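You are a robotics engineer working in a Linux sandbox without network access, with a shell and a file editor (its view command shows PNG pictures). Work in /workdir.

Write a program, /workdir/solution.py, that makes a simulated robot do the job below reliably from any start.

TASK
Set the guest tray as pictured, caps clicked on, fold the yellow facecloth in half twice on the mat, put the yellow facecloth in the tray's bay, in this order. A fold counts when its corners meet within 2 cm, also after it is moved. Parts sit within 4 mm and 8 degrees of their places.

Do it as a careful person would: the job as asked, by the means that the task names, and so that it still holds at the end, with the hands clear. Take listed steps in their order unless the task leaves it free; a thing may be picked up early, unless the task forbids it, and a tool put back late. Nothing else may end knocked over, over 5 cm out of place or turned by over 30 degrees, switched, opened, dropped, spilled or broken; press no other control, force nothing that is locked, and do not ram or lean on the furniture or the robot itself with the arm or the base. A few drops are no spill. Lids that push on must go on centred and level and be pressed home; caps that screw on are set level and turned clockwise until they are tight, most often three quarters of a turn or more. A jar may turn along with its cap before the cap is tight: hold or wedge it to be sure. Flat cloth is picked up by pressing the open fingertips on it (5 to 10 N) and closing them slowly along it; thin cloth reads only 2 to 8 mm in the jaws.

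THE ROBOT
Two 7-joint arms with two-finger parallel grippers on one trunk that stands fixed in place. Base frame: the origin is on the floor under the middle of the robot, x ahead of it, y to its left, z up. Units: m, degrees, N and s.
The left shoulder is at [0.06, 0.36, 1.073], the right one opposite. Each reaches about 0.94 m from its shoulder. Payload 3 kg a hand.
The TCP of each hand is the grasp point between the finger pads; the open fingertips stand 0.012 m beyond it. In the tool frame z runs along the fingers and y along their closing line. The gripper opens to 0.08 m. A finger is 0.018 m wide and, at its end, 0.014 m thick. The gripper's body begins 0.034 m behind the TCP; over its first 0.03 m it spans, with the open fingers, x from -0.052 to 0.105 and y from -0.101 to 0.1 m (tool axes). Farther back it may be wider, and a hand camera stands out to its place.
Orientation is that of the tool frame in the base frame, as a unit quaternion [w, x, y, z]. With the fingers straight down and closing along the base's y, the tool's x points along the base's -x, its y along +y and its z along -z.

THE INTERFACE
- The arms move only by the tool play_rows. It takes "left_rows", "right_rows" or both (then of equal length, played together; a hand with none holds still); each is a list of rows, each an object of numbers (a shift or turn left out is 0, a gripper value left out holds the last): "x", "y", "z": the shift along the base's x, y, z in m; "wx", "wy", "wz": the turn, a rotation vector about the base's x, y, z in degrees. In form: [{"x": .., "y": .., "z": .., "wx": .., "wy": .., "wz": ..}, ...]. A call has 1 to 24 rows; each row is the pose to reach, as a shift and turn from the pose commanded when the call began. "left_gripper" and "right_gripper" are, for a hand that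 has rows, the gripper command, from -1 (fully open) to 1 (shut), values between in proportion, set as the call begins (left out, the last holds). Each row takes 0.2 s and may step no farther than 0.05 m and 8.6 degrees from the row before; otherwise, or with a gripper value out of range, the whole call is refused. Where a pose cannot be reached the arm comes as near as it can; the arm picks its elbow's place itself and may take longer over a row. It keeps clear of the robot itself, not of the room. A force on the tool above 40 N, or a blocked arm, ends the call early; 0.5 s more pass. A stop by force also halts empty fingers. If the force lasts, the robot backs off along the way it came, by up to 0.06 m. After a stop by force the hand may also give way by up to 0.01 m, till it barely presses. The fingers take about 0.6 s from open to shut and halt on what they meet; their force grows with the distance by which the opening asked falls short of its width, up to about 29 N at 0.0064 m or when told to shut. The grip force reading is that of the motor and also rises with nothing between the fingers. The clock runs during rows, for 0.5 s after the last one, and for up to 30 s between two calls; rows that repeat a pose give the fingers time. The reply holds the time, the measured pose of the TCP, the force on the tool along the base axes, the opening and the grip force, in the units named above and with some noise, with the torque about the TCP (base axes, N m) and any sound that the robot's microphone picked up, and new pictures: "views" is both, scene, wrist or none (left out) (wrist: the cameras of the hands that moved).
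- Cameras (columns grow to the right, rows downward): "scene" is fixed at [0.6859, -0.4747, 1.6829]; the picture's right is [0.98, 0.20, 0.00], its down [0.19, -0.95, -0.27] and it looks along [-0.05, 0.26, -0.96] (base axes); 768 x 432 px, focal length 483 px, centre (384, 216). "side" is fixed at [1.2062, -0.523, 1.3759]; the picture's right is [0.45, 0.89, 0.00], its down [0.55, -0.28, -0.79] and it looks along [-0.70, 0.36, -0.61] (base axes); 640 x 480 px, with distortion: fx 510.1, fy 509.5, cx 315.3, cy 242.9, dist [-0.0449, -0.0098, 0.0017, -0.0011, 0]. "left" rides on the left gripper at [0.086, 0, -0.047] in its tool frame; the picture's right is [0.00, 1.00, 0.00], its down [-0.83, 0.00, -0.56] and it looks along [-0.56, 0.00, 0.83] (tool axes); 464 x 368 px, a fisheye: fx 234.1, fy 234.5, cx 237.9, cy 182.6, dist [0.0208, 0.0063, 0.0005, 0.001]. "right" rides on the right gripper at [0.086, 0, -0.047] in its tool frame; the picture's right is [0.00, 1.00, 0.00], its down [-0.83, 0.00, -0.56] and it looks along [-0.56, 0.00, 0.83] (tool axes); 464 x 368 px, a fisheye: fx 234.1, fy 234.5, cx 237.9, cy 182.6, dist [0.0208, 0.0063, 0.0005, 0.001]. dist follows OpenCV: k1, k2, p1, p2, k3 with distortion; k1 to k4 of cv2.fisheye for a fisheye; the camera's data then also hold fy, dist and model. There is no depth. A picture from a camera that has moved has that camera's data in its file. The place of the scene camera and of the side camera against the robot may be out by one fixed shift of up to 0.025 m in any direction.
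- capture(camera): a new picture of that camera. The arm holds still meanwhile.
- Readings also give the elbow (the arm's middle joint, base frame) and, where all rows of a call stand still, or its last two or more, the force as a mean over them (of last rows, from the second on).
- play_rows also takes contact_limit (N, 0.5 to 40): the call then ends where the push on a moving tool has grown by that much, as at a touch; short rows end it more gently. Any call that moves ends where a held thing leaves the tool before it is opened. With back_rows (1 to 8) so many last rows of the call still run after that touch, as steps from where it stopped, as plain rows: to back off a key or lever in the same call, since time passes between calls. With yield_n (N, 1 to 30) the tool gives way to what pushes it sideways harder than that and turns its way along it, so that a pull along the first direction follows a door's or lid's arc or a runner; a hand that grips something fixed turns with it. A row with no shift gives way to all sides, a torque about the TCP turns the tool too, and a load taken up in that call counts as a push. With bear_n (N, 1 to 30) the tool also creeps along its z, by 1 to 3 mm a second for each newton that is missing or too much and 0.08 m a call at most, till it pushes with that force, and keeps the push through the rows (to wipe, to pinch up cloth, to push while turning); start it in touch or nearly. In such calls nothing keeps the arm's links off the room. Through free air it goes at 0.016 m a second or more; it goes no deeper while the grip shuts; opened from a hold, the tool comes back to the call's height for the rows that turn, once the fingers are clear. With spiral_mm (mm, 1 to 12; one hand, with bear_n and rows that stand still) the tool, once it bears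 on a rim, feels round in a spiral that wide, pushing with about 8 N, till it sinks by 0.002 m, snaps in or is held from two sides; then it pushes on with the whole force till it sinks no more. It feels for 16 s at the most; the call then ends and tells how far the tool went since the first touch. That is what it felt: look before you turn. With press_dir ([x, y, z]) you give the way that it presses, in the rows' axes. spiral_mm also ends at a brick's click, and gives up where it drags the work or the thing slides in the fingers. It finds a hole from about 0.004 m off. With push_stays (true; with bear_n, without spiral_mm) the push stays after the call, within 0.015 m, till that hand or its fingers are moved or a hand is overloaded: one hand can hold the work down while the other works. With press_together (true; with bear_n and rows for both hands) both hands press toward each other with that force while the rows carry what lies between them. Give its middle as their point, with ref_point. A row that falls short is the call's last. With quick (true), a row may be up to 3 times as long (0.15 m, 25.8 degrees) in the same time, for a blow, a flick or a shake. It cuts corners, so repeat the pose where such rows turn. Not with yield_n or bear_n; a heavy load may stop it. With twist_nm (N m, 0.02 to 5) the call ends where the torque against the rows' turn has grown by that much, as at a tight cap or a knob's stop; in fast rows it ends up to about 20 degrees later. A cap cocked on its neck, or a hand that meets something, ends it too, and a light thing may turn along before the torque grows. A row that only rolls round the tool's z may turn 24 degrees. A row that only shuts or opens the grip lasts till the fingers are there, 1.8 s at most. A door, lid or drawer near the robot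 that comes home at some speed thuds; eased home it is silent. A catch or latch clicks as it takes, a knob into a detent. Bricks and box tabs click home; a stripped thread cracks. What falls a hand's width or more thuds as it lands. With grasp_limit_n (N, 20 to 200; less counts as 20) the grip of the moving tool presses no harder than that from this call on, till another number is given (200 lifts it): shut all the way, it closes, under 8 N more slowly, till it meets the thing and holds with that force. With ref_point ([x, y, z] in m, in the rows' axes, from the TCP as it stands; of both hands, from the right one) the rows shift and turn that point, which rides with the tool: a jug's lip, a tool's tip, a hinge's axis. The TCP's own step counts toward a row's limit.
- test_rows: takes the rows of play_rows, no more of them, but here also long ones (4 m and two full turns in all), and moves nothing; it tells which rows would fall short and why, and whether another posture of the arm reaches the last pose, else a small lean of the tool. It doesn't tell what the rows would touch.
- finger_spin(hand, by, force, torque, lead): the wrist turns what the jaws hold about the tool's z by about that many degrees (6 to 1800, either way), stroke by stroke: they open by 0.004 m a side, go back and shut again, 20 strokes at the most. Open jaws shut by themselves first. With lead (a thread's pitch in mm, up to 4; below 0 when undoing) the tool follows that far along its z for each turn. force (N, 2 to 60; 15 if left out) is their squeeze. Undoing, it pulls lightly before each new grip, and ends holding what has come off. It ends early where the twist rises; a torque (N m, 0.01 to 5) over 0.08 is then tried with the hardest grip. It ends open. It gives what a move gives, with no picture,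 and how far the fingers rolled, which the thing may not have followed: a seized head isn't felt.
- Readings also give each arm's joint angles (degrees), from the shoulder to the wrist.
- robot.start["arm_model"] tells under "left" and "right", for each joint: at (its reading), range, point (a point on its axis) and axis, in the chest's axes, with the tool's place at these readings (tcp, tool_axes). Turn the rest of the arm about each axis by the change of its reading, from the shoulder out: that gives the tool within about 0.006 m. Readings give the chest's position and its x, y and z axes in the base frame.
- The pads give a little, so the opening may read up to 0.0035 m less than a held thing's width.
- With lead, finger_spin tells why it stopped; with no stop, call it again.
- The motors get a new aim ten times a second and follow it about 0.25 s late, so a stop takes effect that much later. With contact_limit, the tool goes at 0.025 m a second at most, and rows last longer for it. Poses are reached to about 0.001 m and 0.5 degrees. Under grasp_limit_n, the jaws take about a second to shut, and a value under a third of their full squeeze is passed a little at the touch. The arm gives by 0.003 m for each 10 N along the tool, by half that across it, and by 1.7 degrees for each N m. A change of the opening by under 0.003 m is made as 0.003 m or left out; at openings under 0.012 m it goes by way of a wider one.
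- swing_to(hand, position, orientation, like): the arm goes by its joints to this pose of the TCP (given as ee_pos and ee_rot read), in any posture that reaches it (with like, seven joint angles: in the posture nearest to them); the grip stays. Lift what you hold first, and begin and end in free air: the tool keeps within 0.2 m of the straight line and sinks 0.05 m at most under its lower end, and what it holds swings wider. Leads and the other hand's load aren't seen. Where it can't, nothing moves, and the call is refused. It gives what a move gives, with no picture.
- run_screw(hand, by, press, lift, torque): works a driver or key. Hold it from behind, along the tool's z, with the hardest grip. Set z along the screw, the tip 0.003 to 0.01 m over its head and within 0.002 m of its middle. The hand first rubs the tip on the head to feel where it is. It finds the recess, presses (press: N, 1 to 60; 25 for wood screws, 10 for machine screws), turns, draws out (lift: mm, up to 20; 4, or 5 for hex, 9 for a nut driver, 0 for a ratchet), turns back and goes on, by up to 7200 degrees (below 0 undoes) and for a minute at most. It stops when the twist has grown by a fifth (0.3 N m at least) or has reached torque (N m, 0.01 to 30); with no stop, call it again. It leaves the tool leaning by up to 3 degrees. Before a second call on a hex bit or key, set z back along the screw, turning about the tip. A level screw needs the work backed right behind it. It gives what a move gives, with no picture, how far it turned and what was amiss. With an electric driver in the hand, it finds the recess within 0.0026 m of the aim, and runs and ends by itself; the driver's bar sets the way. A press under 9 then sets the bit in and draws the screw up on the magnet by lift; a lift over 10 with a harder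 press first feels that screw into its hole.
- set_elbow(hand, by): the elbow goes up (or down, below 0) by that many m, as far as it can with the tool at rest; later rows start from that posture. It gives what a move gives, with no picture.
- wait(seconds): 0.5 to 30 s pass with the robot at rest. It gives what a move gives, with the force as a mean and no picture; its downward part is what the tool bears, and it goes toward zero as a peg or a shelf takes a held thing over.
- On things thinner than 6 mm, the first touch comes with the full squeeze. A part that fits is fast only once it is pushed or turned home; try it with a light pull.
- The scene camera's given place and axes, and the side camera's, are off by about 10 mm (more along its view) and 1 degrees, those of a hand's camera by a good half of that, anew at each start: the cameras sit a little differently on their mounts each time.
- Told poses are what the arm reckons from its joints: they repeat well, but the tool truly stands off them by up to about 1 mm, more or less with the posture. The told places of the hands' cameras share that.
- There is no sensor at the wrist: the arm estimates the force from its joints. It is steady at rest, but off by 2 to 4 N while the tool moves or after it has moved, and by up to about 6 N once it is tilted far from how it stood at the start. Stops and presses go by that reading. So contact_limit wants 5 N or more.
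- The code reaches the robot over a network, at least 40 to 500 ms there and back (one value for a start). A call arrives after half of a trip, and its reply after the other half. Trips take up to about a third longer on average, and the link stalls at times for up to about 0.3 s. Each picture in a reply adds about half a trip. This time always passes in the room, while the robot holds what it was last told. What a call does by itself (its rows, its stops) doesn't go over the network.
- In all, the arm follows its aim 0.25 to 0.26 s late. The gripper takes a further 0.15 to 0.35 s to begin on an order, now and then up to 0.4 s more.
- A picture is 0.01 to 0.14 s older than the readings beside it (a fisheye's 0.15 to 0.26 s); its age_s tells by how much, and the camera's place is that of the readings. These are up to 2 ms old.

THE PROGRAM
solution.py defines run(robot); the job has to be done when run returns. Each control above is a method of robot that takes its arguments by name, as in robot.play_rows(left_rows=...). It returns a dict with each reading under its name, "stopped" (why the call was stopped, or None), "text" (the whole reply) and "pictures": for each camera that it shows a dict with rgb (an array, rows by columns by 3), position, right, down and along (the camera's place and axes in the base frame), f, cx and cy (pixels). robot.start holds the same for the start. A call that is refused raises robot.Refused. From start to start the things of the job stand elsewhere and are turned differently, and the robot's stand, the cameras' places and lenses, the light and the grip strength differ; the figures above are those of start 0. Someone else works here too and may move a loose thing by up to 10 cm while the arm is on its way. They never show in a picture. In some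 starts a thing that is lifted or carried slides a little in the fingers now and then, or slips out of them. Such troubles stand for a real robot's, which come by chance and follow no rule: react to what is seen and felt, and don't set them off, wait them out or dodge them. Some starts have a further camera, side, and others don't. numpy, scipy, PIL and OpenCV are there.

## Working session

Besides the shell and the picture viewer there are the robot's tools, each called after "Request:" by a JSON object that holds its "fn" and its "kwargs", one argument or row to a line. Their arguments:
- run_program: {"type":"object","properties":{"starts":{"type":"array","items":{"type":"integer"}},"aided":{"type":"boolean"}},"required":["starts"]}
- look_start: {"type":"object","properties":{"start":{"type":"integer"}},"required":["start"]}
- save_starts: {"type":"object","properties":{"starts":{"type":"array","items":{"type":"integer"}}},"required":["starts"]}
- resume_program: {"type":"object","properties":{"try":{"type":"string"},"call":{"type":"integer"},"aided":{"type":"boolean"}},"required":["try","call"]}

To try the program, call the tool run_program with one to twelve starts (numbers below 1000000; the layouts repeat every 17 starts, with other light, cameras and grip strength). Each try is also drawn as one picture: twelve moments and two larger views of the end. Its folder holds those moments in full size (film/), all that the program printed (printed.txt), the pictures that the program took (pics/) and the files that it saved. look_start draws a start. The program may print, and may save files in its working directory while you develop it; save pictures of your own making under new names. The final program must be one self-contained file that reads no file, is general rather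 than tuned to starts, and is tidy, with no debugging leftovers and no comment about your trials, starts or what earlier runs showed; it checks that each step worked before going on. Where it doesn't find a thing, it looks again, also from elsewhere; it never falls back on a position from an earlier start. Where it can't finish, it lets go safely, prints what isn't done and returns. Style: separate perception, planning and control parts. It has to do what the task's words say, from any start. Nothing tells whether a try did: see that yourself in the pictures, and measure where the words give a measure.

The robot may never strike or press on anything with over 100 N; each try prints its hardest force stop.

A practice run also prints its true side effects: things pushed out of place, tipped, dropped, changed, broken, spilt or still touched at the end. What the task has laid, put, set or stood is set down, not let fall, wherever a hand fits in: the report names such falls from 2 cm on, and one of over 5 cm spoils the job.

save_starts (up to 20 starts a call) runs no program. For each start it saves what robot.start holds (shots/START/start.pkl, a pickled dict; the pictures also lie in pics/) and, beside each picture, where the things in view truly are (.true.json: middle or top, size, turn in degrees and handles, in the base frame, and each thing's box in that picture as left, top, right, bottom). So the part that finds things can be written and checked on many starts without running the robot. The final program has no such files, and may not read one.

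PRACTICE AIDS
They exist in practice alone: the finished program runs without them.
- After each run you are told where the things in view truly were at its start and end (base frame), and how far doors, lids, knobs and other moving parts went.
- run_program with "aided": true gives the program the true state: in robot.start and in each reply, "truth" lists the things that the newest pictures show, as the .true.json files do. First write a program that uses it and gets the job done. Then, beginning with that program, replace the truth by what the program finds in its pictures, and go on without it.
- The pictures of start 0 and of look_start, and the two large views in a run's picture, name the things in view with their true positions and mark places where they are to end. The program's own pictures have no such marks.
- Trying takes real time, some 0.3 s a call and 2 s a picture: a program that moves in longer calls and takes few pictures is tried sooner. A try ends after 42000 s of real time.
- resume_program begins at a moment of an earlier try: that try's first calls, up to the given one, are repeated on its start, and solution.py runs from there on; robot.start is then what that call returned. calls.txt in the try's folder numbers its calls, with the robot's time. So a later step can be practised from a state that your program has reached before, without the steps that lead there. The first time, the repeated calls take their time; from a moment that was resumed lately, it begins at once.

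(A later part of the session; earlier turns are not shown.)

Request:
{"fn": "run_program", "kwargs": {
  "starts": [0,1,2,3,4,6,8,10,11,12,13,14],
  "aided": true
}}

```text
start 0: the program ran to its end; ended at 346 s after 148 calls; force stops 0; side effects: none; picture: runs/033_start0/film.png
truly, at the start (base frame, m): soap dish middle [0.908, -0.235, 0.749], turned -1.0 degrees; soap rest middle [0.868, -0.304, 0.746], turned 9.0 degrees; guest soap middle [0.785, -0.288, 0.749], turned 75.0 degrees; cotton pot middle [0.824, -0.214, 0.763], turned -2.0 degrees; pot lid middle [0.716, -0.33, 0.749], turned -91.0 degrees; shampoo bottle middle [0.661, -0.209, 0.78], turned 4.0 degrees; lotion bottle middle [0.709, -0.258, 0.78], turned 7.0 degrees; shower gel bottle middle [0.71, -0.208, 0.78], turned 11.0 degrees; bath oil bottle middle [0.597, -0.219, 0.78], turned -13.0 degrees; bottle cap middle [0.565, -0.337, 0.748], turned 169.0 degrees; bottle cap middle [0.66, -0.311, 0.748], turned 43.0 degrees; bottle cap middle [0.614, -0.274, 0.748], turned -103.0 degrees; bottle cap middle [0.665, -0.265, 0.748], turned 0.0 degrees; yellow facecloth middle [0.431, -0.164, 0.771], its own corners [[0.386, -0.255, 0.753], [0.436, -0.189, 0.746], [0.484, -0.079, 0.812], [0.371, -0.232, 0.766]], 22% lying open; mat top [0.415, -0.164, 0.743], turned 0.0 degrees; tray's bay top [0.685, -0.084, 0.748], turned 0.0 degrees
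truly, at the end (base frame, m): soap dish middle [0.908, -0.235, 0.749], turned -1.0 degrees; soap rest middle [0.868, -0.304, 0.746], turned 9.0 degrees; guest soap middle [0.785, -0.288, 0.749], turned 75.0 degrees; cotton pot middle [0.824, -0.214, 0.763], turned -2.0 degrees; pot lid middle [0.716, -0.33, 0.749], turned -91.0 degrees; shampoo bottle middle [0.661, -0.209, 0.78], turned 4.0 degrees; lotion bottle middle [0.709, -0.258, 0.78], turned 7.0 degrees; shower gel bottle middle [0.71, -0.208, 0.78], turned 11.0 degrees; bath oil bottle middle [0.55, -0.205, 0.758], turned 96.0 degrees; bottle cap middle [0.565, -0.337, 0.748], turned 169.0 degrees; bottle cap middle [0.66, -0.311, 0.748], turned 43.0 degrees; bottle cap middle [0.614, -0.274, 0.748], turned -103.0 degrees; bottle cap middle [0.665, -0.265, 0.748], turned 0.0 degrees; yellow facecloth middle [0.689, -0.083, 0.762], its own corners [[0.637, -0.137, 0.754], [0.64, -0.126, 0.751], [0.627, -0.138, 0.764], [0.636, -0.152, 0.752]], 26% lying open; mat top [0.415, -0.164, 0.743], turned 0.0 degrees; tray's bay top [0.685, -0.084, 0.748], turned 0.0 degrees

start 1: the program ran to its end; ended at 435 s after 184 calls; force stops 0; side effects: none; picture: runs/033_start1/film.png
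truly, at the start (base frame, m): soap dish middle [0.916, -0.172, 0.749], turned -9.0 degrees; soap rest middle [0.934, -0.256, 0.746], turned -64.0 degrees; guest soap middle [0.855, -0.261, 0.749], turned 109.0 degrees; cotton pot middle [0.837, -0.192, 0.763], turned 2.0 degrees; pot lid middle [0.76, -0.238, 0.749], turned 2.0 degrees; shampoo bottle middle [0.662, -0.165, 0.78], turned 179.0 degrees; lotion bottle middle [0.717, -0.167, 0.78], turned 4.0 degrees; shower gel bottle middle [0.766, -0.16, 0.78], turned -1.0 degrees; bath oil bottle middle [0.61, -0.183, 0.78], turned -10.0 degrees; bottle cap middle [0.611, -0.236, 0.748], turned -6.0 degrees; bottle cap middle [0.612, -0.289, 0.748], turned 44.0 degrees; bottle cap middle [0.661, -0.263, 0.748], turned 104.0 degrees; bottle cap middle [0.676, -0.216, 0.748], turned -1.0 degrees; yellow facecloth middle [0.384, -0.094, 0.77], its own corners [[0.31, -0.173, 0.752], [0.38, -0.127, 0.746], [0.474, -0.008, 0.764], [0.31, -0.131, 0.767]], 23% lying open; mat top [0.415, -0.114, 0.743], turned 0.0 degrees; tray's bay top [0.685, -0.034, 0.748], turned 0.0 degrees
truly, at the end (base frame, m): soap dish middle [0.916, -0.172, 0.749], turned -9.0 degrees; soap rest middle [0.934, -0.256, 0.746], turned -64.0 degrees; guest soap middle [0.855, -0.261, 0.749], turned 109.0 degrees; cotton pot middle [0.837, -0.192, 0.763], turned 2.0 degrees; pot lid middle [0.76, -0.238, 0.749], turned 2.0 degrees; shampoo bottle middle [0.662, -0.165, 0.78], turned 179.0 degrees; lotion bottle middle [0.717, -0.167, 0.78], turned 4.0 degrees; shower gel bottle middle [0.766, -0.16, 0.78], turned -1.0 degrees; bath oil bottle middle [0.572, -0.183, 0.757], turned -71.0 degrees; bottle cap middle [0.577, -0.226, 0.748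], turned -13.0 degrees; bottle cap middle [0.615, -0.289, 0.748], turned 38.0 degrees; bottle cap middle [0.661, -0.263, 0.748], turned 103.0 degrees; bottle cap middle [0.676, -0.216, 0.748], turned -1.0 degrees; yellow facecloth middle [0.69, -0.043, 0.764], its own corners [[0.661, -0.097, 0.751], [0.633, -0.114, 0.769], [0.654, -0.105, 0.759], [0.645, -0.113, 0.754]], 26% lying open; mat top [0.415, -0.114, 0.743], turned 0.0 degrees; tray's bay top [0.685, -0.034, 0.748], turned 0.0 degrees

start 2: the program ran to its end; ended at 336 s after 163 calls; force stops 0; side effects: none; picture: runs/033_start2/film.png
truly, at the start (base frame, m): soap dish middle [0.933, -0.212, 0.749], turned 1.0 degrees; soap rest middle [0.923, -0.331, 0.746], turned 133.0 degrees; guest soap middle [0.846, -0.291, 0.749], turned 87.0 degrees; cotton pot middle [0.83, -0.217, 0.763], turned -48.0 degrees; pot lid middle [0.756, -0.333, 0.749], turned 65.0 degrees; shampoo bottle middle [0.698, -0.212, 0.78], turned -1.0 degrees; lotion bottle middle [0.731, -0.265, 0.78], turned 115.0 degrees; shower gel bottle middle [0.746, -0.214, 0.78], turned -3.0 degrees; bath oil bottle middle [0.61, -0.211, 0.78], turned 8.0 degrees; bottle cap middle [0.602, -0.348, 0.748], turned 26.0 degrees; bottle cap middle [0.696, -0.342, 0.748], turned -13.0 degrees; bottle cap middle [0.63, -0.276, 0.748], turned 36.0 degrees; bottle cap middle [0.682, -0.286, 0.748], turned 125.0 degrees; yellow facecloth middle [0.457, -0.126, 0.766], its own corners [[0.394, -0.201, 0.753], [0.457, -0.144, 0.746], [0.599, -0.134, 0.766], [0.376, -0.173, 0.761]], 31% lying open; mat top [0.415, -0.164, 0.743], turned 0.0 degrees; tray's bay top [0.685, -0.084, 0.748], turned 0.0 degrees
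truly, at the end (base frame, m): soap dish middle [0.933, -0.212, 0.749], turned 1.0 degrees; soap rest middle [0.923, -0.331, 0.746], turned 133.0 degrees; guest soap middle [0.846, -0.291, 0.749], turned 87.0 degrees; cotton pot middle [0.83, -0.217, 0.763], turned -48.0 degrees; pot lid middle [0.756, -0.333, 0.749], turned 65.0 degrees; shampoo bottle middle [0.698, -0.212, 0.78], turned -1.0 degrees; lotion bottle middle [0.731, -0.265, 0.78], turned 115.0 degrees; shower gel bottle middle [0.746, -0.214, 0.78], turned -3.0 degrees; bath oil bottle middle [0.639, -0.241, 0.755], turned 44.0 degrees; bottle cap middle [0.602, -0.348, 0.748], turned 26.0 degrees; bottle cap middle [0.696, -0.342, 0.748], turned -13.0 degrees; bottle cap middle [0.63, -0.276, 0.748], turned 36.0 degrees; bottle cap middle [0.683, -0.288, 0.748], turned 125.0 degrees; yellow facecloth middle [0.348, -0.199, 0.751], its own corners [[0.291, -0.327, 0.773], [0.351, -0.082, 0.766], [0.316, -0.061, 0.749], [0.29, -0.314, 0.746]], 45% lying open; mat top [0.415, -0.164, 0.743], turned 0.0 degrees; tray's bay top [0.685, -0.084, 0.748], turned 0.0 degrees
the cloth was not found

start 3: the program ran to its end; ended at 801 s after 361 calls; force stops 0; side effects: gt bottle orange on the floor; gt cap orange on the floor; picture: runs/033_start3/film.png
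truly, at the start (base frame, m): soap dish middle [0.785, -0.522, 0.749], turned -44.0 degrees; soap rest middle [0.737, -0.594, 0.746], turned -69.0 degrees; guest soap middle [0.668, -0.521, 0.749], turned -111.0 degrees; cotton pot middle [0.701, -0.444, 0.763], turned -42.0 degrees; pot lid middle [0.615, -0.469, 0.749], turned -46.0 degrees; shampoo bottle middle [0.57, -0.332, 0.78], turned -26.0 degrees; lotion bottle middle [0.578, -0.514, 0.78], turned 15.0 degrees; shower gel bottle middle [0.625, -0.381, 0.78], turned 12.0 degrees; bath oil bottle middle [0.543, -0.278, 0.78], turned 112.0 degrees; bottle cap middle [0.546, -0.464, 0.748], turned 38.0 degrees; bottle cap middle [0.556, -0.409, 0.748], turned 10.0 degrees; bottle cap middle [0.523, -0.371, 0.748], turned 15.0 degrees; bottle cap middle [0.453, -0.363, 0.748], turned -175.0 degrees; yellow facecloth middle [0.491, -0.085, 0.767], its own corners [[0.397, -0.123, 0.752], [0.478, -0.105, 0.746], [0.609, -0.163, 0.757], [0.404, -0.081, 0.766]], 29% lying open; mat top [0.46, -0.126, 0.743], turned -45.0 degrees; tray's bay top [0.708, -0.26, 0.748], turned -45.0 degrees
truly, at the end (base frame, m): soap dish middle [0.785, -0.522, 0.749], turned -44.0 degrees; soap rest middle [0.737, -0.594, 0.746], turned -69.0 degrees; guest soap middle [0.668, -0.521, 0.749], turned -111.0 degrees; cotton pot middle [0.701, -0.444, 0.763], turned -42.0 degrees; pot lid middle [0.615, -0.469, 0.749], turned -46.0 degrees; shampoo bottle middle [0.535, -0.311, 0.755], turned -128.0 degrees; lotion bottle middle [0.578, -0.514, 0.78], turned 15.0 degrees; shower gel bottle middle [0.625, -0.381, 0.78], turned 12.0 degrees; bath oil bottle middle [0.44, -0.996, 0.015], turned 1.0 degrees; bottle cap middle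 [0.546, -0.464, 0.748], turned 38.0 degrees; bottle cap middle [0.556, -0.409, 0.748], turned 10.0 degrees; bottle cap middle [0.523, -0.371, 0.748], turned 15.0 degrees; bottle cap middle [0.684, -0.093, 0.008], turned 167.0 degrees; yellow facecloth middle [0.397, -0.114, 0.749], its own corners [[0.259, -0.161, 0.753], [0.441, 0.014, 0.76], [0.46, 0.016, 0.747], [0.267, -0.154, 0.749]], 52% lying open; mat top [0.46, -0.126, 0.743], turned -45.0 degrees; tray's bay top [0.708, -0.26, 0.748], turned -45.0 degrees
the cloth is not folded and in the bay

start 4: the program ran to its end; ended at 766 s after 382 calls; force stops 0; side effects: none; picture: runs/033_start4/film.png
truly, at the start (base frame, m): soap dish middle [0.915, -0.174, 0.749], turned 0.0 degrees; soap rest middle [0.908, -0.259, 0.746], turned 119.0 degrees; guest soap middle [0.837, -0.248, 0.749], turned 80.0 degrees; cotton pot middle [0.768, -0.168, 0.763], turned 1.0 degrees; pot lid middle [0.737, -0.237, 0.749], turned 9.0 degrees; shampoo bottle middle [0.645, -0.156, 0.78], turned 2.0 degrees; lotion bottle middle [0.572, -0.298, 0.78], turned 113.0 degrees; shower gel bottle middle [0.604, -0.216, 0.78], turned -120.0 degrees; bath oil bottle middle [0.582, -0.156, 0.78], turned -2.0 degrees; bottle cap middle [0.698, -0.166, 0.748], turned 46.0 degrees; bottle cap middle [0.668, -0.249, 0.748], turned -61.0 degrees; bottle cap middle [0.757, -0.306, 0.748], turned 89.0 degrees; bottle cap middle [0.713, -0.296, 0.748], turned 23.0 degrees; yellow facecloth middle [0.404, -0.079, 0.766], its own corners [[0.369, -0.172, 0.752], [0.412, -0.103, 0.746], [0.541, -0.04, 0.76], [0.342, -0.142, 0.765]], 29% lying open; mat top [0.415, -0.114, 0.743], turned 0.0 degrees; tray's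 bay top [0.685, -0.034, 0.748], turned 0.0 degrees
truly, at the end (base frame, m): soap dish middle [0.915, -0.174, 0.749], turned 0.0 degrees; soap rest middle [0.908, -0.259, 0.746], turned 119.0 degrees; guest soap middle [0.837, -0.248, 0.749], turned 80.0 degrees; cotton pot middle [0.768, -0.168, 0.763], turned 1.0 degrees; pot lid middle [0.737, -0.237, 0.749], turned 9.0 degrees; shampoo bottle middle [0.645, -0.156, 0.78], turned 2.0 degrees; lotion bottle middle [0.572, -0.298, 0.78], turned 113.0 degrees; shower gel bottle middle [0.604, -0.208, 0.78], turned -122.0 degrees; bath oil bottle middle [0.537, -0.159, 0.758], turned -86.0 degrees; bottle cap middle [0.698, -0.166, 0.748], turned 46.0 degrees; bottle cap middle [0.668, -0.249, 0.748], turned -61.0 degrees; bottle cap middle [0.757, -0.306, 0.748], turned 89.0 degrees; bottle cap middle [0.713, -0.296, 0.748], turned 23.0 degrees; yellow facecloth middle [0.693, -0.043, 0.761], its own corners [[0.637, -0.098, 0.755], [0.639, -0.085, 0.751], [0.627, -0.092, 0.771], [0.634, -0.12, 0.765]], 28% lying open; mat top [0.415, -0.114, 0.743], turned 0.0 degrees; tray's bay top [0.684, -0.034, 0.748], turned 0.0 degrees

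start 6: the program ran to its end; ended at 597 s after 285 calls; force stops 0; side effects: none; picture: runs/033_start6/film.png
truly, at the start (base frame, m): soap dish middle [0.778, -0.537, 0.749], turned -50.0 degrees; soap rest middle [0.718, -0.573, 0.746], turned -50.0 degrees; guest soap middle [0.639, -0.544, 0.749], turned -153.0 degrees; cotton pot middle [0.639, -0.454, 0.763], turned -47.0 degrees; pot lid middle [0.578, -0.481, 0.749], turned -44.0 degrees; shampoo bottle middle [0.569, -0.298, 0.78], turned -43.0 degrees; lotion bottle middle [0.495, -0.389, 0.78], turned 110.0 degrees; shower gel bottle middle [0.717, -0.461, 0.78], turned 113.0 degrees; bath oil bottle middle [0.611, -0.343, 0.78], turned -127.0 degrees; bottle cap middle [0.412, -0.349, 0.748], turned -36.0 degrees; bottle cap middle [0.555, -0.433, 0.748], turned 37.0 degrees; bottle cap middle [0.544, -0.349, 0.748], turned -26.0 degrees; bottle cap middle [0.673, -0.413, 0.748], turned 31.0 degrees; yellow facecloth middle [0.51, -0.127, 0.768], its own corners [[0.41, -0.138, 0.753], [0.494, -0.141, 0.746], [0.622, -0.227, 0.767], [0.418, -0.107, 0.77]], 30% lying open; mat top [0.46, -0.126, 0.743], turned -45.0 degrees; tray's bay top [0.708, -0.26, 0.748], turned -45.0 degrees
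truly, at the end (base frame, m): soap dish middle [0.778, -0.537, 0.749], turned -50.0 degrees; soap rest middle [0.718, -0.573, 0.746], turned -50.0 degrees; guest soap middle [0.639, -0.544, 0.749], turned -153.0 degrees; cotton pot middle [0.639, -0.454, 0.763], turned -47.0 degrees; pot lid middle [0.578, -0.481, 0.749], turned -44.0 degrees; shampoo bottle middle [0.543, -0.266, 0.757], turned 26.0 degrees; lotion bottle middle [0.492, -0.397, 0.78], turned 109.0 degrees; shower gel bottle middle [0.717, -0.461, 0.78], turned 113.0 degrees; bath oil bottle middle [0.611, -0.343, 0.78], turned -127.0 degrees; bottle cap middle [0.412, -0.349, 0.748], turned -36.0 degrees; bottle cap middle [0.555, -0.433, 0.748], turned 37.0 degrees; bottle cap middle [0.544, -0.349, 0.748], turned -26.0 degrees; bottle cap middle [0.673, -0.413, 0.748], turned 31.0 degrees; yellow facecloth middle [0.715, -0.262, 0.762], its own corners [[0.624, -0.271, 0.758], [0.628, -0.263, 0.753], [0.638, -0.274, 0.751], [0.656, -0.285, 0.775]], 28% lying open; mat top [0.46, -0.126, 0.743], turned -45.0 degrees; tray's bay top [0.708, -0.26, 0.748], turned -45.0 degrees

start 8: the program ran to its end; ended at 341 s after 168 calls; force stops 1, the hardest at 54 N; side effects: none; picture: runs/033_start8/film.png
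truly, at the start (base frame, m): soap dish middle [0.907, -0.134, 0.749], turned -1.0 degrees; soap rest middle [0.908, -0.224, 0.746], turned -84.0 degrees; guest soap middle [0.831, -0.225, 0.749], turned 119.0 degrees; cotton pot middle [0.804, -0.12, 0.763], turned 24.0 degrees; pot lid middle [0.732, -0.173, 0.749], turned 171.0 degrees; shampoo bottle middle [0.645, -0.113, 0.78], turned 8.0 degrees; lotion bottle middle [0.742, -0.108, 0.78], turned 13.0 degrees; shower gel bottle middle [0.741, -0.242, 0.78], turned -7.0 degrees; bath oil bottle middle [0.595, -0.103, 0.78], turned 1.0 degrees; bottle cap middle [0.583, -0.243, 0.748], turned 132.0 degrees; bottle cap middle [0.668, -0.178, 0.748], turned -15.0 degrees; bottle cap middle [0.584, -0.17, 0.748], turned 151.0 degrees; bottle cap middle [0.67, -0.232, 0.748], turned -81.0 degrees; yellow facecloth middle [0.386, -0.041, 0.765], its own corners [[0.3, -0.092, 0.752], [0.378, -0.061, 0.746], [0.521, -0.095, 0.764], [0.295, -0.06, 0.759]], 31% lying open; mat top [0.415, -0.064, 0.743], turned 0.0 degrees; tray's bay top [0.685, 0.016, 0.748], turned 0.0 degrees
truly, at the end (base frame, m): soap dish middle [0.907, -0.134, 0.749], turned -1.0 degrees; soap rest middle [0.908, -0.224, 0.746], turned -84.0 degrees; guest soap middle [0.831, -0.225, 0.749], turned 119.0 degrees; cotton pot middle [0.804, -0.12, 0.763], turned 24.0 degrees; pot lid middle [0.732, -0.173, 0.749], turned 171.0 degrees; shampoo bottle middle [0.645, -0.113, 0.78], turned 8.0 degrees; lotion bottle middle [0.742, -0.108, 0.78], turned 13.0 degrees; shower gel bottle middle [0.741, -0.242, 0.78], turned -7.0 degrees; bath oil bottle middle [0.548, -0.097, 0.758], turned 83.0 degrees; bottle cap middle [0.583, -0.243, 0.748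], turned 132.0 degrees; bottle cap middle [0.668, -0.178, 0.748], turned -15.0 degrees; bottle cap middle [0.584, -0.17, 0.748], turned 151.0 degrees; bottle cap middle [0.67, -0.232, 0.748], turned -81.0 degrees; yellow facecloth middle [0.361, -0.098, 0.75], its own corners [[0.3, 0.019, 0.767], [0.309, -0.233, 0.761], [0.304, -0.221, 0.75], [0.312, 0.034, 0.746]], 52% lying open; mat top [0.415, -0.064, 0.743], turned 0.0 degrees; tray's bay top [0.685, 0.016, 0.748], turned 0.0 degrees
the cloth is not folded and in the bay

start 10: the program ran to its end; ended at 991 s after 425 calls; force stops 0; side effects: none; picture: runs/033_start10/film.png
truly, at the start (base frame, m): soap dish middle [0.785, -0.54, 0.749], turned -28.0 degrees; soap rest middle [0.709, -0.569, 0.746], turned -51.0 degrees; guest soap middle [0.65, -0.53, 0.749], turned 49.0 degrees; cotton pot middle [0.708, -0.468, 0.763], turned -50.0 degrees; pot lid middle [0.607, -0.436, 0.749], turned -140.0 degrees; shampoo bottle middle [0.671, -0.412, 0.78], turned -172.0 degrees; lotion bottle middle [0.589, -0.36, 0.78], turned 161.0 degrees; shower gel bottle middle [0.526, -0.41, 0.78], turned 56.0 degrees; bath oil bottle middle [0.522, -0.312, 0.78], turned -43.0 degrees; bottle cap middle [0.497, -0.358, 0.748], turned -68.0 degrees; bottle cap middle [0.464, -0.403, 0.748], turned -127.0 degrees; bottle cap middle [0.583, -0.492, 0.748], turned -13.0 degrees; bottle cap middle [0.433, -0.373, 0.748], turned 131.0 degrees; yellow facecloth middle [0.483, -0.068, 0.77], its own corners [[0.386, -0.066, 0.753], [0.464, -0.079, 0.746], [0.552, -0.185, 0.766], [0.406, -0.038, 0.755]], 27% lying open; mat top [0.46, -0.126, 0.743], turned -45.0 degrees; tray's bay top [0.708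, -0.26, 0.748], turned -45.0 degrees
truly, at the end (base frame, m): soap dish middle [0.785, -0.54, 0.749], turned -28.0 degrees; soap rest middle [0.709, -0.569, 0.746], turned -51.0 degrees; guest soap middle [0.65, -0.53, 0.749], turned 49.0 degrees; cotton pot middle [0.708, -0.468, 0.763], turned -50.0 degrees; pot lid middle [0.607, -0.436, 0.749], turned -140.0 degrees; shampoo bottle middle [0.671, -0.412, 0.78], turned -172.0 degrees; lotion bottle middle [0.589, -0.36, 0.78], turned 161.0 degrees; shower gel bottle middle [0.526, -0.41, 0.78], turned 56.0 degrees; bath oil bottle middle [0.513, -0.243, 0.758], turned 48.0 degrees; bottle cap middle [0.498, -0.358, 0.748], turned -70.0 degrees; bottle cap middle [0.464, -0.403, 0.748], turned -127.0 degrees; bottle cap middle [0.583, -0.492, 0.748], turned -13.0 degrees; bottle cap middle [0.433, -0.373, 0.748], turned 131.0 degrees; yellow facecloth middle [0.409, -0.114, 0.749], its own corners [[0.28, -0.162, 0.746], [0.461, 0.022, 0.746], [0.447, 0.018, 0.756], [0.285, -0.177, 0.765]], 52% lying open; mat top [0.46, -0.126, 0.743], turned -45.0 degrees; tray's bay top [0.708, -0.26, 0.748], turned -45.0 degrees
the cloth is not folded and in the bay

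start 11: the program ran to its end; ended at 343 s after 159 calls; force stops 0; side effects: none; picture: runs/033_start11/film.png
truly, at the start (base frame, m): soap dish middle [0.851, -0.455, 0.749], turned -37.0 degrees; soap rest middle [0.797, -0.507, 0.746], turned -47.0 degrees; guest soap middle [0.683, -0.457, 0.749], turned 61.0 degrees; cotton pot middle [0.756, -0.42, 0.763], turned -57.0 degrees; pot lid middle [0.637, -0.379, 0.749], turned -46.0 degrees; shampoo bottle middle [0.665, -0.256, 0.78], turned -45.0 degrees; lotion bottle middle [0.798, -0.611, 0.78], turned 15.0 degrees; shower gel bottle middle [0.569, -0.34, 0.78], turned -176.0 degrees; bath oil bottle middle [0.629, -0.209, 0.78], turned -49.0 degrees; bottle cap middle [0.716, -0.359, 0.748], turned -64.0 degrees; bottle cap middle [0.603, -0.293, 0.748], turned -65.0 degrees; bottle cap middle [0.513, -0.286, 0.748], turned 51.0 degrees; bottle cap middle [0.7, -0.286, 0.748], turned 129.0 degrees; yellow facecloth middle [0.555, -0.036, 0.767], its own corners [[0.457, -0.011, 0.753], [0.535, -0.047, 0.746], [0.598, -0.161, 0.779], [0.483, 0.016, 0.757]], 27% lying open; mat top [0.531, -0.056, 0.743], turned -45.0 degrees; tray's bay top [0.778, -0.19, 0.748], turned -45.0 degrees
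truly, at the end (base frame, m): soap dish middle [0.851, -0.455, 0.749], turned -37.0 degrees; soap rest middle [0.797, -0.507, 0.746], turned -47.0 degrees; guest soap middle [0.683, -0.457, 0.749], turned 61.0 degrees; cotton pot middle [0.756, -0.42, 0.763], turned -57.0 degrees; pot lid middle [0.637, -0.379, 0.749], turned -46.0 degrees; shampoo bottle middle [0.665, -0.256, 0.78], turned -45.0 degrees; lotion bottle middle [0.798, -0.611, 0.78], turned 15.0 degrees; shower gel bottle middle [0.569, -0.34, 0.78], turned -176.0 degrees; bath oil bottle middle [0.596, -0.176, 0.758], turned -135.0 degrees; bottle cap middle [0.716, -0.359, 0.748], turned -64.0 degrees; bottle cap middle [0.603, -0.293, 0.748], turned -65.0 degrees; bottle cap middle [0.513, -0.286, 0.748], turned 51.0 degrees; bottle cap middle [0.7, -0.286, 0.748], turned 129.0 degrees; yellow facecloth middle [0.476, -0.047, 0.749], its own corners [[0.346, -0.105, 0.758], [0.513, 0.085, 0.757], [0.529, 0.089, 0.746], [0.349, -0.094, 0.752]], 52% lying open; mat top [0.531, -0.056, 0.743], turned -45.0 degrees; tray's bay top [0.778, -0.19, 0.748], turned -45.0 degrees
the cloth is not folded and in the bay

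start 12: the program ran to its end; ended at 347 s after 153 calls; force stops 0; side effects: none; picture: runs/033_start12/film.png
truly, at the start (base frame, m): soap dish middle [0.848, -0.473, 0.749], turned -42.0 degrees; soap rest middle [0.792, -0.531, 0.746], turned 59.0 degrees; guest soap middle [0.708, -0.455, 0.749], turned 44.0 degrees; cotton pot middle [0.795, -0.394, 0.763], turned -36.0 degrees; pot lid middle [0.654, -0.411, 0.749], turned -40.0 degrees; shampoo bottle middle [0.679, -0.277, 0.78], turned -71.0 degrees; lotion bottle middle [0.605, -0.356, 0.78], turned -52.0 degrees; shower gel bottle middle [0.738, -0.36, 0.78], turned -112.0 degrees; bath oil bottle middle [0.643, -0.227, 0.78], turned -51.0 degrees; bottle cap middle [0.73, -0.502, 0.748], turned 173.0 degrees; bottle cap middle [0.508, -0.288, 0.748], turned -154.0 degrees; bottle cap middle [0.604, -0.283, 0.748], turned -38.0 degrees; bottle cap middle [0.542, -0.322, 0.748], turned 73.0 degrees; yellow facecloth middle [0.553, -0.014, 0.765], its own corners [[0.454, -0.014, 0.753], [0.535, -0.028, 0.746], [0.646, -0.125, 0.749], [0.464, 0.011, 0.766]], 31% lying open; mat top [0.531, -0.056, 0.743], turned -45.0 degrees; tray's bay top [0.778, -0.19, 0.748], turned -45.0 degrees
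truly, at the end (base frame, m): soap dish middle [0.848, -0.473, 0.749], turned -42.0 degrees; soap rest middle [0.792, -0.531, 0.746], turned 59.0 degrees; guest soap middle [0.708, -0.455, 0.749], turned 44.0 degrees; cotton pot middle [0.795, -0.394, 0.763], turned -36.0 degrees; pot lid middle [0.654, -0.411, 0.749], turned -40.0 degrees; shampoo bottle middle [0.679, -0.277, 0.78], turned -71.0 degrees; lotion bottle middle [0.605, -0.356, 0.78], turned -52.0 degrees; shower gel bottle middle [0.738, -0.36, 0.78], turned -112.0 degrees; bath oil bottle middle [0.614, -0.197, 0.757], turned -123.0 degrees; bottle cap middle [0.73, -0.502, 0.748], turned 173.0 degrees; bottle cap middle [0.508, -0.288, 0.748], turned -154.0 degrees; bottle cap middle [0.604, -0.283, 0.748], turned -38.0 degrees; bottle cap middle [0.542, -0.322, 0.748], turned 73.0 degrees; yellow facecloth middle [0.477, -0.043, 0.749], its own corners [[0.512, 0.087, 0.762], [0.346, -0.101, 0.761], [0.349, -0.092, 0.75], [0.532, 0.088, 0.746]], 53% lying open; mat top [0.531, -0.056, 0.743], turned -45.0 degrees; tray's bay top [0.778, -0.19, 0.748], turned -45.0 degrees
the cloth is not folded and in the bay

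start 13: the program ran to its end; ended at 355 s after 164 calls; force stops 1, the hardest at 40 N; side effects: none; picture: runs/033_start13/film.png
truly, at the start (base frame, m): soap dish middle [0.866, -0.468, 0.749], turned -54.0 degrees; soap rest middle [0.823, -0.522, 0.746], turned -49.0 degrees; guest soap middle [0.726, -0.448, 0.749], turned 145.0 degrees; cotton pot middle [0.792, -0.395, 0.763], turned -139.0 degrees; pot lid middle [0.701, -0.333, 0.749], turned 101.0 degrees; shampoo bottle middle [0.646, -0.25, 0.78], turned -51.0 degrees; lotion bottle middle [0.798, -0.616, 0.78], turned 112.0 degrees; shower gel bottle middle [0.571, -0.292, 0.78], turned -10.0 degrees; bath oil bottle middle [0.496, -0.298, 0.78], turned -167.0 degrees; bottle cap middle [0.563, -0.361, 0.748], turned 44.0 degrees; bottle cap middle [0.611, -0.336, 0.748], turned 144.0 degrees; bottle cap middle [0.65, -0.446, 0.748], turned -52.0 degrees; bottle cap middle [0.63, -0.386, 0.748], turned -73.0 degrees; yellow facecloth middle [0.51, -0.086, 0.766], its own corners [[0.41, -0.091, 0.757], [0.492, -0.101, 0.746], [0.613, -0.194, 0.757], [0.423, -0.063, 0.765]], 30% lying open; mat top [0.531, -0.056, 0.743], turned -45.0 degrees; tray's bay top [0.778, -0.19, 0.748], turned -45.0 degrees
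truly, at the end (base frame, m): soap dish middle [0.866, -0.468, 0.749], turned -54.0 degrees; soap rest middle [0.823, -0.522, 0.746], turned -49.0 degrees; guest soap middle [0.726, -0.448, 0.749], turned 145.0 degrees; cotton pot middle [0.792, -0.395, 0.763], turned -139.0 degrees; pot lid middle [0.701, -0.333, 0.749], turned 101.0 degrees; shampoo bottle middle [0.646, -0.25, 0.78], turned -51.0 degrees; lotion bottle middle [0.798, -0.616, 0.78], turned 112.0 degrees; shower gel bottle middle [0.582, -0.292, 0.78], turned -10.0 degrees; bath oil bottle middle [0.496, -0.298, 0.78], turned -167.0 degrees; bottle cap middle [0.563, -0.361, 0.748], turned 44.0 degrees; bottle cap middle [0.611, -0.336, 0.748], turned 144.0 degrees; bottle cap middle [0.65, -0.446, 0.748], turned -52.0 degrees; bottle cap middle [0.63, -0.386, 0.748], turned -73.0 degrees; yellow facecloth middle [0.532, -0.087, 0.746], its own corners [[0.703, -0.079, 0.746], [0.542, -0.268, 0.744], [0.352, -0.097, 0.748], [0.522, 0.092, 0.746]], 100% lying open; mat top [0.531, -0.056, 0.743], turned -45.0 degrees; tray's bay top [0.778, -0.19, 0.748], turned -45.0 degrees
the cloth is not folded and in the bay

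start 14: the program ran to its end; ended at 379 s after 190 calls; force stops 0; side effects: none; picture: runs/033_start14/film.png
truly, at the start (base frame, m): soap dish middle [0.922, -0.179, 0.749], turned -9.0 degrees; soap rest middle [0.89, -0.277, 0.746], turned -49.0 degrees; guest soap middle [0.821, -0.259, 0.749], turned 91.0 degrees; cotton pot middle [0.833, -0.178, 0.763], turned -9.0 degrees; pot lid middle [0.757, -0.259, 0.749], turned -147.0 degrees; shampoo bottle middle [0.649, -0.161, 0.78], turned -6.0 degrees; lotion bottle middle [0.715, -0.164, 0.78], turned 2.0 degrees; shower gel bottle middle [0.769, -0.17, 0.78], turned 2.0 degrees; bath oil bottle middle [0.601, -0.212, 0.78], turned 106.0 degrees; bottle cap middle [0.688, -0.308, 0.748], turned 108.0 degrees; bottle cap middle [0.69, -0.264, 0.748], turned 153.0 degrees; bottle cap middle [0.621, -0.265, 0.748], turned -63.0 degrees; bottle cap middle [0.682, -0.211, 0.748], turned 14.0 degrees; yellow facecloth middle [0.401, -0.152, 0.766], its own corners [[0.332, -0.226, 0.757], [0.399, -0.176, 0.746], [0.544, -0.165, 0.759], [0.323, -0.193, 0.761]], 29% lying open; mat top [0.415, -0.114, 0.743], turned 0.0 degrees; tray's bay top [0.685, -0.034, 0.748], turned 0.0 degrees
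truly, at the end (base frame, m): soap dish middle [0.922, -0.179, 0.749], turned -9.0 degrees; soap rest middle [0.89, -0.277, 0.746], turned -49.0 degrees; guest soap middle [0.821, -0.259, 0.749], turned 91.0 degrees; cotton pot middle [0.833, -0.178, 0.763], turned -9.0 degrees; pot lid middle [0.757, -0.259, 0.749], turned -147.0 degrees; shampoo bottle middle [0.649, -0.161, 0.78], turned -6.0 degrees; lotion bottle middle [0.715, -0.164, 0.78], turned 2.0 degrees; shower gel bottle middle [0.769, -0.17, 0.78], turned 2.0 degrees; bath oil bottle middle [0.564, -0.18, 0.758], turned 90.0 degrees; bottle cap middle [0.688, -0.308, 0.748], turned 108.0 degrees; bottle cap middle [0.69, -0.264, 0.748], turned 153.0 degrees; bottle cap middle [0.623, -0.267, 0.748], turned -64.0 degrees; bottle cap middle [0.682, -0.211, 0.748], turned 14.0 degrees; yellow facecloth middle [0.691, -0.044, 0.761], its own corners [[0.635, -0.097, 0.751], [0.638, -0.099, 0.756], [0.632, -0.11, 0.76], [0.633, -0.101, 0.767]], 26% lying open; mat top [0.415, -0.114, 0.743], turned 0.0 degrees; tray's bay top [0.685, -0.034, 0.748], turned 0.0 degrees
```

```bash
cd /workdir && ./py cs.py 33 | cut -c1-260
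```

```text
033_start0 t=344 28 47 94 101 
    F1 a0.52 [[-3, 5], [0, 11]] [121 126 6] [129 129 -0] w11.7 
    F2 a0.25 u[3, 1, -11] v[3, -2, -1] max 14 [121 135 6] w19.9 
    F3 a0.25 u[22, 9, 6] v[-5, -2, -14] max 22 [119 137 10] 
    F3 a0.25 u[26, 11, 12] v[-4, -3, -13] max 26 [126 142 -4] <in bay [-0.059 -0.069  0.   ] [0.074  0.0689 0.    ]> 
033_start1 t=434 27 51 52 89 101 
    F1 a0.94 [[-31, -244], [-37, -251]] 
   round t282: 100 
    F1 a0.52 [[-3, 15], [14, 14]] [125 130 -2] [123 134 12] w7.3 
    F2 a0.26 u[0, 15, -4] v[38, 2, -4] max 42 [121 136 6] w17.9 
    F3 a0.27 u[-11, 4, -8] v[-2, -17, -29] max 30 [113 124 22] 
    F3 a0.28 u[16, 8, 17] v[-16, -7, -28] max 32 [127 127 -6] <in bay [-0.063 -0.079  0.   ] [0.0831 0.0684 0.    ]> 
033_start2 t=335 22 55 83 100 88 101 
    F1 a0.45 [[-25, 17], [-29, 18]] [111 116 26] [117 117 24] <TROUBLE the cloth was not found> the cloth was not found
033_start3 t=801 25 45 70 67 76 [lost@#130] 43 [lost@#150] 47 54 100 101 99 102 
    F1 a0.53 [[-10, 13], [15, 19]] [121 131 6] [120 135 18] 
    F1 a0.53 [[-11, 14], [28, 20]] [122 132 4] [139 141 -20] 
    F1 a0.52 [[-10, 11], [9, 12]] [122 132 4] [129 132 -0] <no fold plan False> 
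   round t697: 53 102 
    F1 a0.52 [[1, 10], [12, 15]] [127 132 -6] [127 132 4] <no fold plan False> <TROUBLE the cloth is not folded and in the bay> the cloth is not folded and in the bay
033_start4 t=766 32 37 49 100 101 102 101 102 102 100 102 101 102 101 98 100 
    F1 a0.52 [[-7, 7], [3, 11]] [127 132 -6] [124 129 10] w5.1 
    F2 a0.28 u[-7, -4, -35] v[1, -5, 0] max 35 [108 147 32] 
    F2 a0.28 u[14, 24, 1] v[3, -4, -2] max 24 [124 148 -0] w16.5 
    F3 a0.27 u[12, 33, -1] v[-2, -4, -10] max 34 [118 149 12] 
    F3 a0.27 u[13, 35, 7] v[-2, -5, -12] max 35 [125 145 -2] <in bay [-0.056 -0.08   0.   ] [0.0746 0.074  0.    ]> 
033_start6 t=596 26 84 102 
    F1 a0.41 [[-2, 6], [7, 11]] 
   round t197: 53 54 62 102 
    F1 a0.52 [[-29, -12], [38, 33]] [135 140 -22] [108 118 42] 
    F1 a0.52 [[11, 16], [-63, -42]] [129 129 -10] [142 142 -26] 
    F1 a0.54 [[10, 16], [58, 35]] [128 133 -8] [146 151 -34] 
    F1 a0.52 [[12, 15], [40, 19]] [128 133 -8] [131 131 -4] w8.3 
    F2 a0.29 u[14, 19, -8] v[-11, -3, 29] max 45 [129 129 -10] 
    F2 a0.29 u[10, 15, -13] v[-11, -3, 27] max 44 [131 131 -14] 
    F2 a0.28 u[3, 8, -18] v[-14, -6, 24] max 43 [129 129 -10] w20.2 
    F3 a0.27 u[-1, 2, -17] v[-15, -14, 18] max 37 [119 119 10] 
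    F3 a0.27 u[-1, 8, -5] v[-15, -12, 20] max 35 [124 124 -0] <in bay [-0.071  -0.0617  0.    ] [0.0844 0.0757 0.    ]> 
033_start8 t=340 23 36 40 79 [54N@#88] 101 
    F1 a0.52 [[9, 11], [31, 22]] [125 130 -2] [141 141 -24] 
    F1 a0.52 [[10, 10], [8, 13]] [127 132 -6] [128 128 2] <no fold plan False> 
   round t258: 51 [54N@#140] 98 
    F1 a0.52 [[-5, 12], [13, 15]] [125 131 -2] [126 131 6] <no fold plan False> <TROUBLE the cloth is not folded and in the bay> the cloth is not folded and in the bay
033_start10 t=990 26 78 87 84 85 85 84 84 84 98 
    F1 a0.50 [[-11, 6], [5, 14]] [119 129 10] [122 128 14] <no fold plan False> 
   round t553: 52 56 101 103 103 99 100 99 
    F1 a0.51 [[-14, 7], [7, 13]] [118 131 12] [128 133 2] <no fold plan False> <TROUBLE the cloth is not folded and in the bay> the cloth is not folded and in the bay
033_start11 t=342 28 90 93 100 
    F1 a0.50 [[-4, 5], [5, 11]] [125 130 -2] [128 133 2] <no fold plan False> 
   round t255: 52 99 
    F1 a0.51 [[-5, 10], [9, 15]] [126 131 -4] [127 132 4] <no fold plan False> <TROUBLE the cloth is not folded and in the bay> the cloth is not folded and in the bay
033_start12 t=346 24 73 102 
    F1 a0.50 [[-1, 9], [5, 12]] [125 130 -2] [131 133 -4] <no fold plan False> 
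   round t209: 53 56 100 
    F1 a0.52 [[-4, 8], [14, 15]] [126 132 -4] [128 133 2] <no fold plan False> <TROUBLE the cloth is not folded and in the bay> the cloth is not folded and in the bay
033_start13 t=355 32 59 103 
    F1 a0.51 [[0, 10], [14, 19]] [126 131 -4] [121 133 16] 
    F1 a0.52 [[0, 10], [19, 19]] [127 132 -6] [121 136 16] <no fold plan False> 
   round t232: 53 58 102 [40N@#156] 
    F1 a0.96 [[-14, 253], [20, -247]] <TROUBLE the cloth is not folded and in the bay> the cloth is not folded and in the bay
033_start14 t=378 23 51 58 55 80 103 
    F1 a0.52 [[-5, 6], [11, 11]] [122 131 4] [127 132 4] w8.9 
    F2 a0.26 u[6, 2, -5] v[4, 1, 9] max 12 [121 135 6] w16.3 
    F3 a0.24 u[1, 6, -8] v[3, -3, 2] max 14 [113 126 22] 
    F3 a0.24 u[2, 13, 4] v[3, -3, -2] max 13 [122 130 4] <in bay [-0.057 -0.071  0.   ] [0.0752 0.0609 0.    ]> 
```

```bash
cd /workdir && cat off.py; for s in 3 8 10 11 12 13; do grep -B3 "no fold plan" runs/033_start$s/log.txt | cut -c1-230 | grep -v miss| head -4; done
```

```text
"offline helpers"
import glob,pickle,numpy as np,cv2,importlib,sys
import lib; from lib import *
def load(run,tag=None,camera='right'):
    out=[]
    for f in sorted(glob.glob(f'runs/{run}/d/*.pkl')):
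        d=pickle.load(open(f,'rb'))
        if d['camera']==camera and (tag is None or d['tag']==tag): d['n']=int(f.split('/')[-1][:-4]); out.append(d)
    return out
def true_bench(k):
    import tr; m=tr.truth(k%17)['mat']; return Frame.level(*m['top'][:2],.74,m['yaw'])
def ortho(v,xr,yr,z,res=.0005,img=None,frame=None):
    X,Y=np.meshgrid(np.arange(xr[0],xr[1],res),np.arange(yr[1],yr[0],-res)); P=np.stack([X,Y,X*0+z],-1)
    if frame is not None: P=frame(P)
    uv=v.project(P).astype(np.float32); return cv2.remap(v.rgb if img is None else img,uv[...,0],uv[...,1],cv2.INTER_CUBIC)
def tile(ims,cols,name='v/a.png',labels=None):
    H=max(i.shape[0] for i in ims); W=max(i.shape[1] for i in ims); out=np.zeros((H*-(-len(ims)//cols),W*cols,3),np.uint8)
    for k,i in enumerate(ims):
        if i.dtype!=np.uint8: i=np.clip(i*255,0,255).astype(np.uint8)
        if i.ndim==2: i=np.dstack([i]*3)
        i=i.copy()
        if labels: cv2.putText(i,str(labels[k]),(3,12),0,.42,(0,0,0),3); cv2.putText(i,str(labels[k]),(3,12),0,.42,(255,255,0),1)
        out[k//cols*H:k//cols*H+i.shape[0],k%cols*W:k%cols*W+i.shape[1]]=i
    cv2.imwrite(name,out[:,:,::-1])
NAMES={'teal bottle':'shampoo bottle','pink bottle':'lotion bottle','cream bottle':'shower gel bottle','orange bottle':'bath oil bottle','soap':'guest soap'}
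def true_parts(k):
    import json; b=true_bench(k); out={}
    for c in('scene','side'):
        T=json.load(open(f'/workdir/shots/{k%17}/pics/000_{c}.true.json'))['things']; caps=[x for x in T if x['name']=='bottle cap']
        for p in KIT:
            if p.shape is CAP: t=[caps[KIT.index(p)-4]] if len(caps)==4 else []
            else: t=[x for x in T if x['name']==NAMES.get(p.name,p.name)]
            if t: out.setdefault(p,Frame.level(*b.local(t[0]['centre'])[:2],0,t[0]['yaw']-b.yaw))
    return out
np.set_printoptions(suppress=True,precision=2,linewidth=200)

def view_of(d):
    m=d['mounts'].get(d['camera']); return View(d['picture'],Frame(*d['bench']),m and Frame(*m),d['greys'].get(d['camera']))
def cap(run,n):
    d=pickle.load(open(glob.glob(f'/workdir/runs/{run}/d/{n:03d}.pkl')[0],'rb')); d['n']=n; return d
lib.NOTE=lambda *a:None
> CLOTH fold1 area 0.52 true [[-116, -159, 6], [-112, 95, 6], [-121, 83, 11], [-106, -170, 17]] open 0.52
> flaps [122. 132.   4.] [129. 132.  -0.]
 #316 test right hand would fall short: row 1, 2, 3, 4, 5, 6, 7, 8, 9, 10 (row 1: joint 7 at its end (1 is at the shoulder); short by 0.076 m and 90.0 degrees; a
> no fold plan False
> CLOTH fold1 area 0.52 true [[-97, 99, 12], [-99, -154, 6], [-109, -164, 22], [-105, 86, 14]] open 0.5
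> flaps [127. 132.  -6.] [128. 128.   2.]
 #127 test right hand would fall short: row 1, 2, 3, 4, 5, 6, 7, 8, 9, 10 (row 1: joint 7 at its end (1 is at the shoulder); short by 0.048 m and 56.0 degrees; a
> no fold plan False
> CLOTH fold1 area 0.50 true [[-91, -159, 28], [-102, -153, 6], [-101, 102, 12], [-106, 88, 27]] open 0.52
> flaps [119. 129.  10.] [122. 128.  14.]
 #243 test right hand would fall short: row 4, 5, 6, 7, 8, 9, 10 (row 4: joint 7 at its end (1 is at the shoulder); short by 0.008 m and 84.0 degrees; another po
> no fold plan False
> CLOTH fold1 area 0.50 true [[-105, -154, 6], [-103, 104, 6], [-108, 93, 16], [-101, -159, 24]] open 0.5
> flaps [125. 130.  -2.] [128. 133.   2.]
 #118 test right hand would fall short: row 5, 6, 7, 8, 9, 10 (row 5: joint 7 at its end (1 is at the shoulder); short by 0.008 m and 90.0 degrees; another postu
> no fold plan False
> CLOTH fold1 area 0.50 true [[-112, 101, 8], [-106, -155, 15], [-105, -164, 22], [-117, 89, 12]] open 0.52
> flaps [125. 130.  -2.] [131. 133.  -4.]
 #92 test right hand would fall short: row 5, 6, 7, 8, 9, 10 (row 5: joint 7 at its end (1 is at the shoulder); short by 0.008 m and 90.0 degrees; another postu
> no fold plan False
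> CLOTH fold1 area 0.52 true [[-115, 105, 6], [-127, -149, 14], [-127, -159, 18], [-134, 86, 6]] open 0.52
> flaps [127. 132.  -6.] [121. 136.  16.]
 #108 test right hand would fall short: row 7, 8, 9, 10 (row 7: joint 7 at its end (1 is at the shoulder); short by 0.007 m and 81.0 degrees; another posture of 
> no fold plan False
```

```bash
cd /workdir && ./py sh.py 33 folded 0.8
```

```text
(no output)
```

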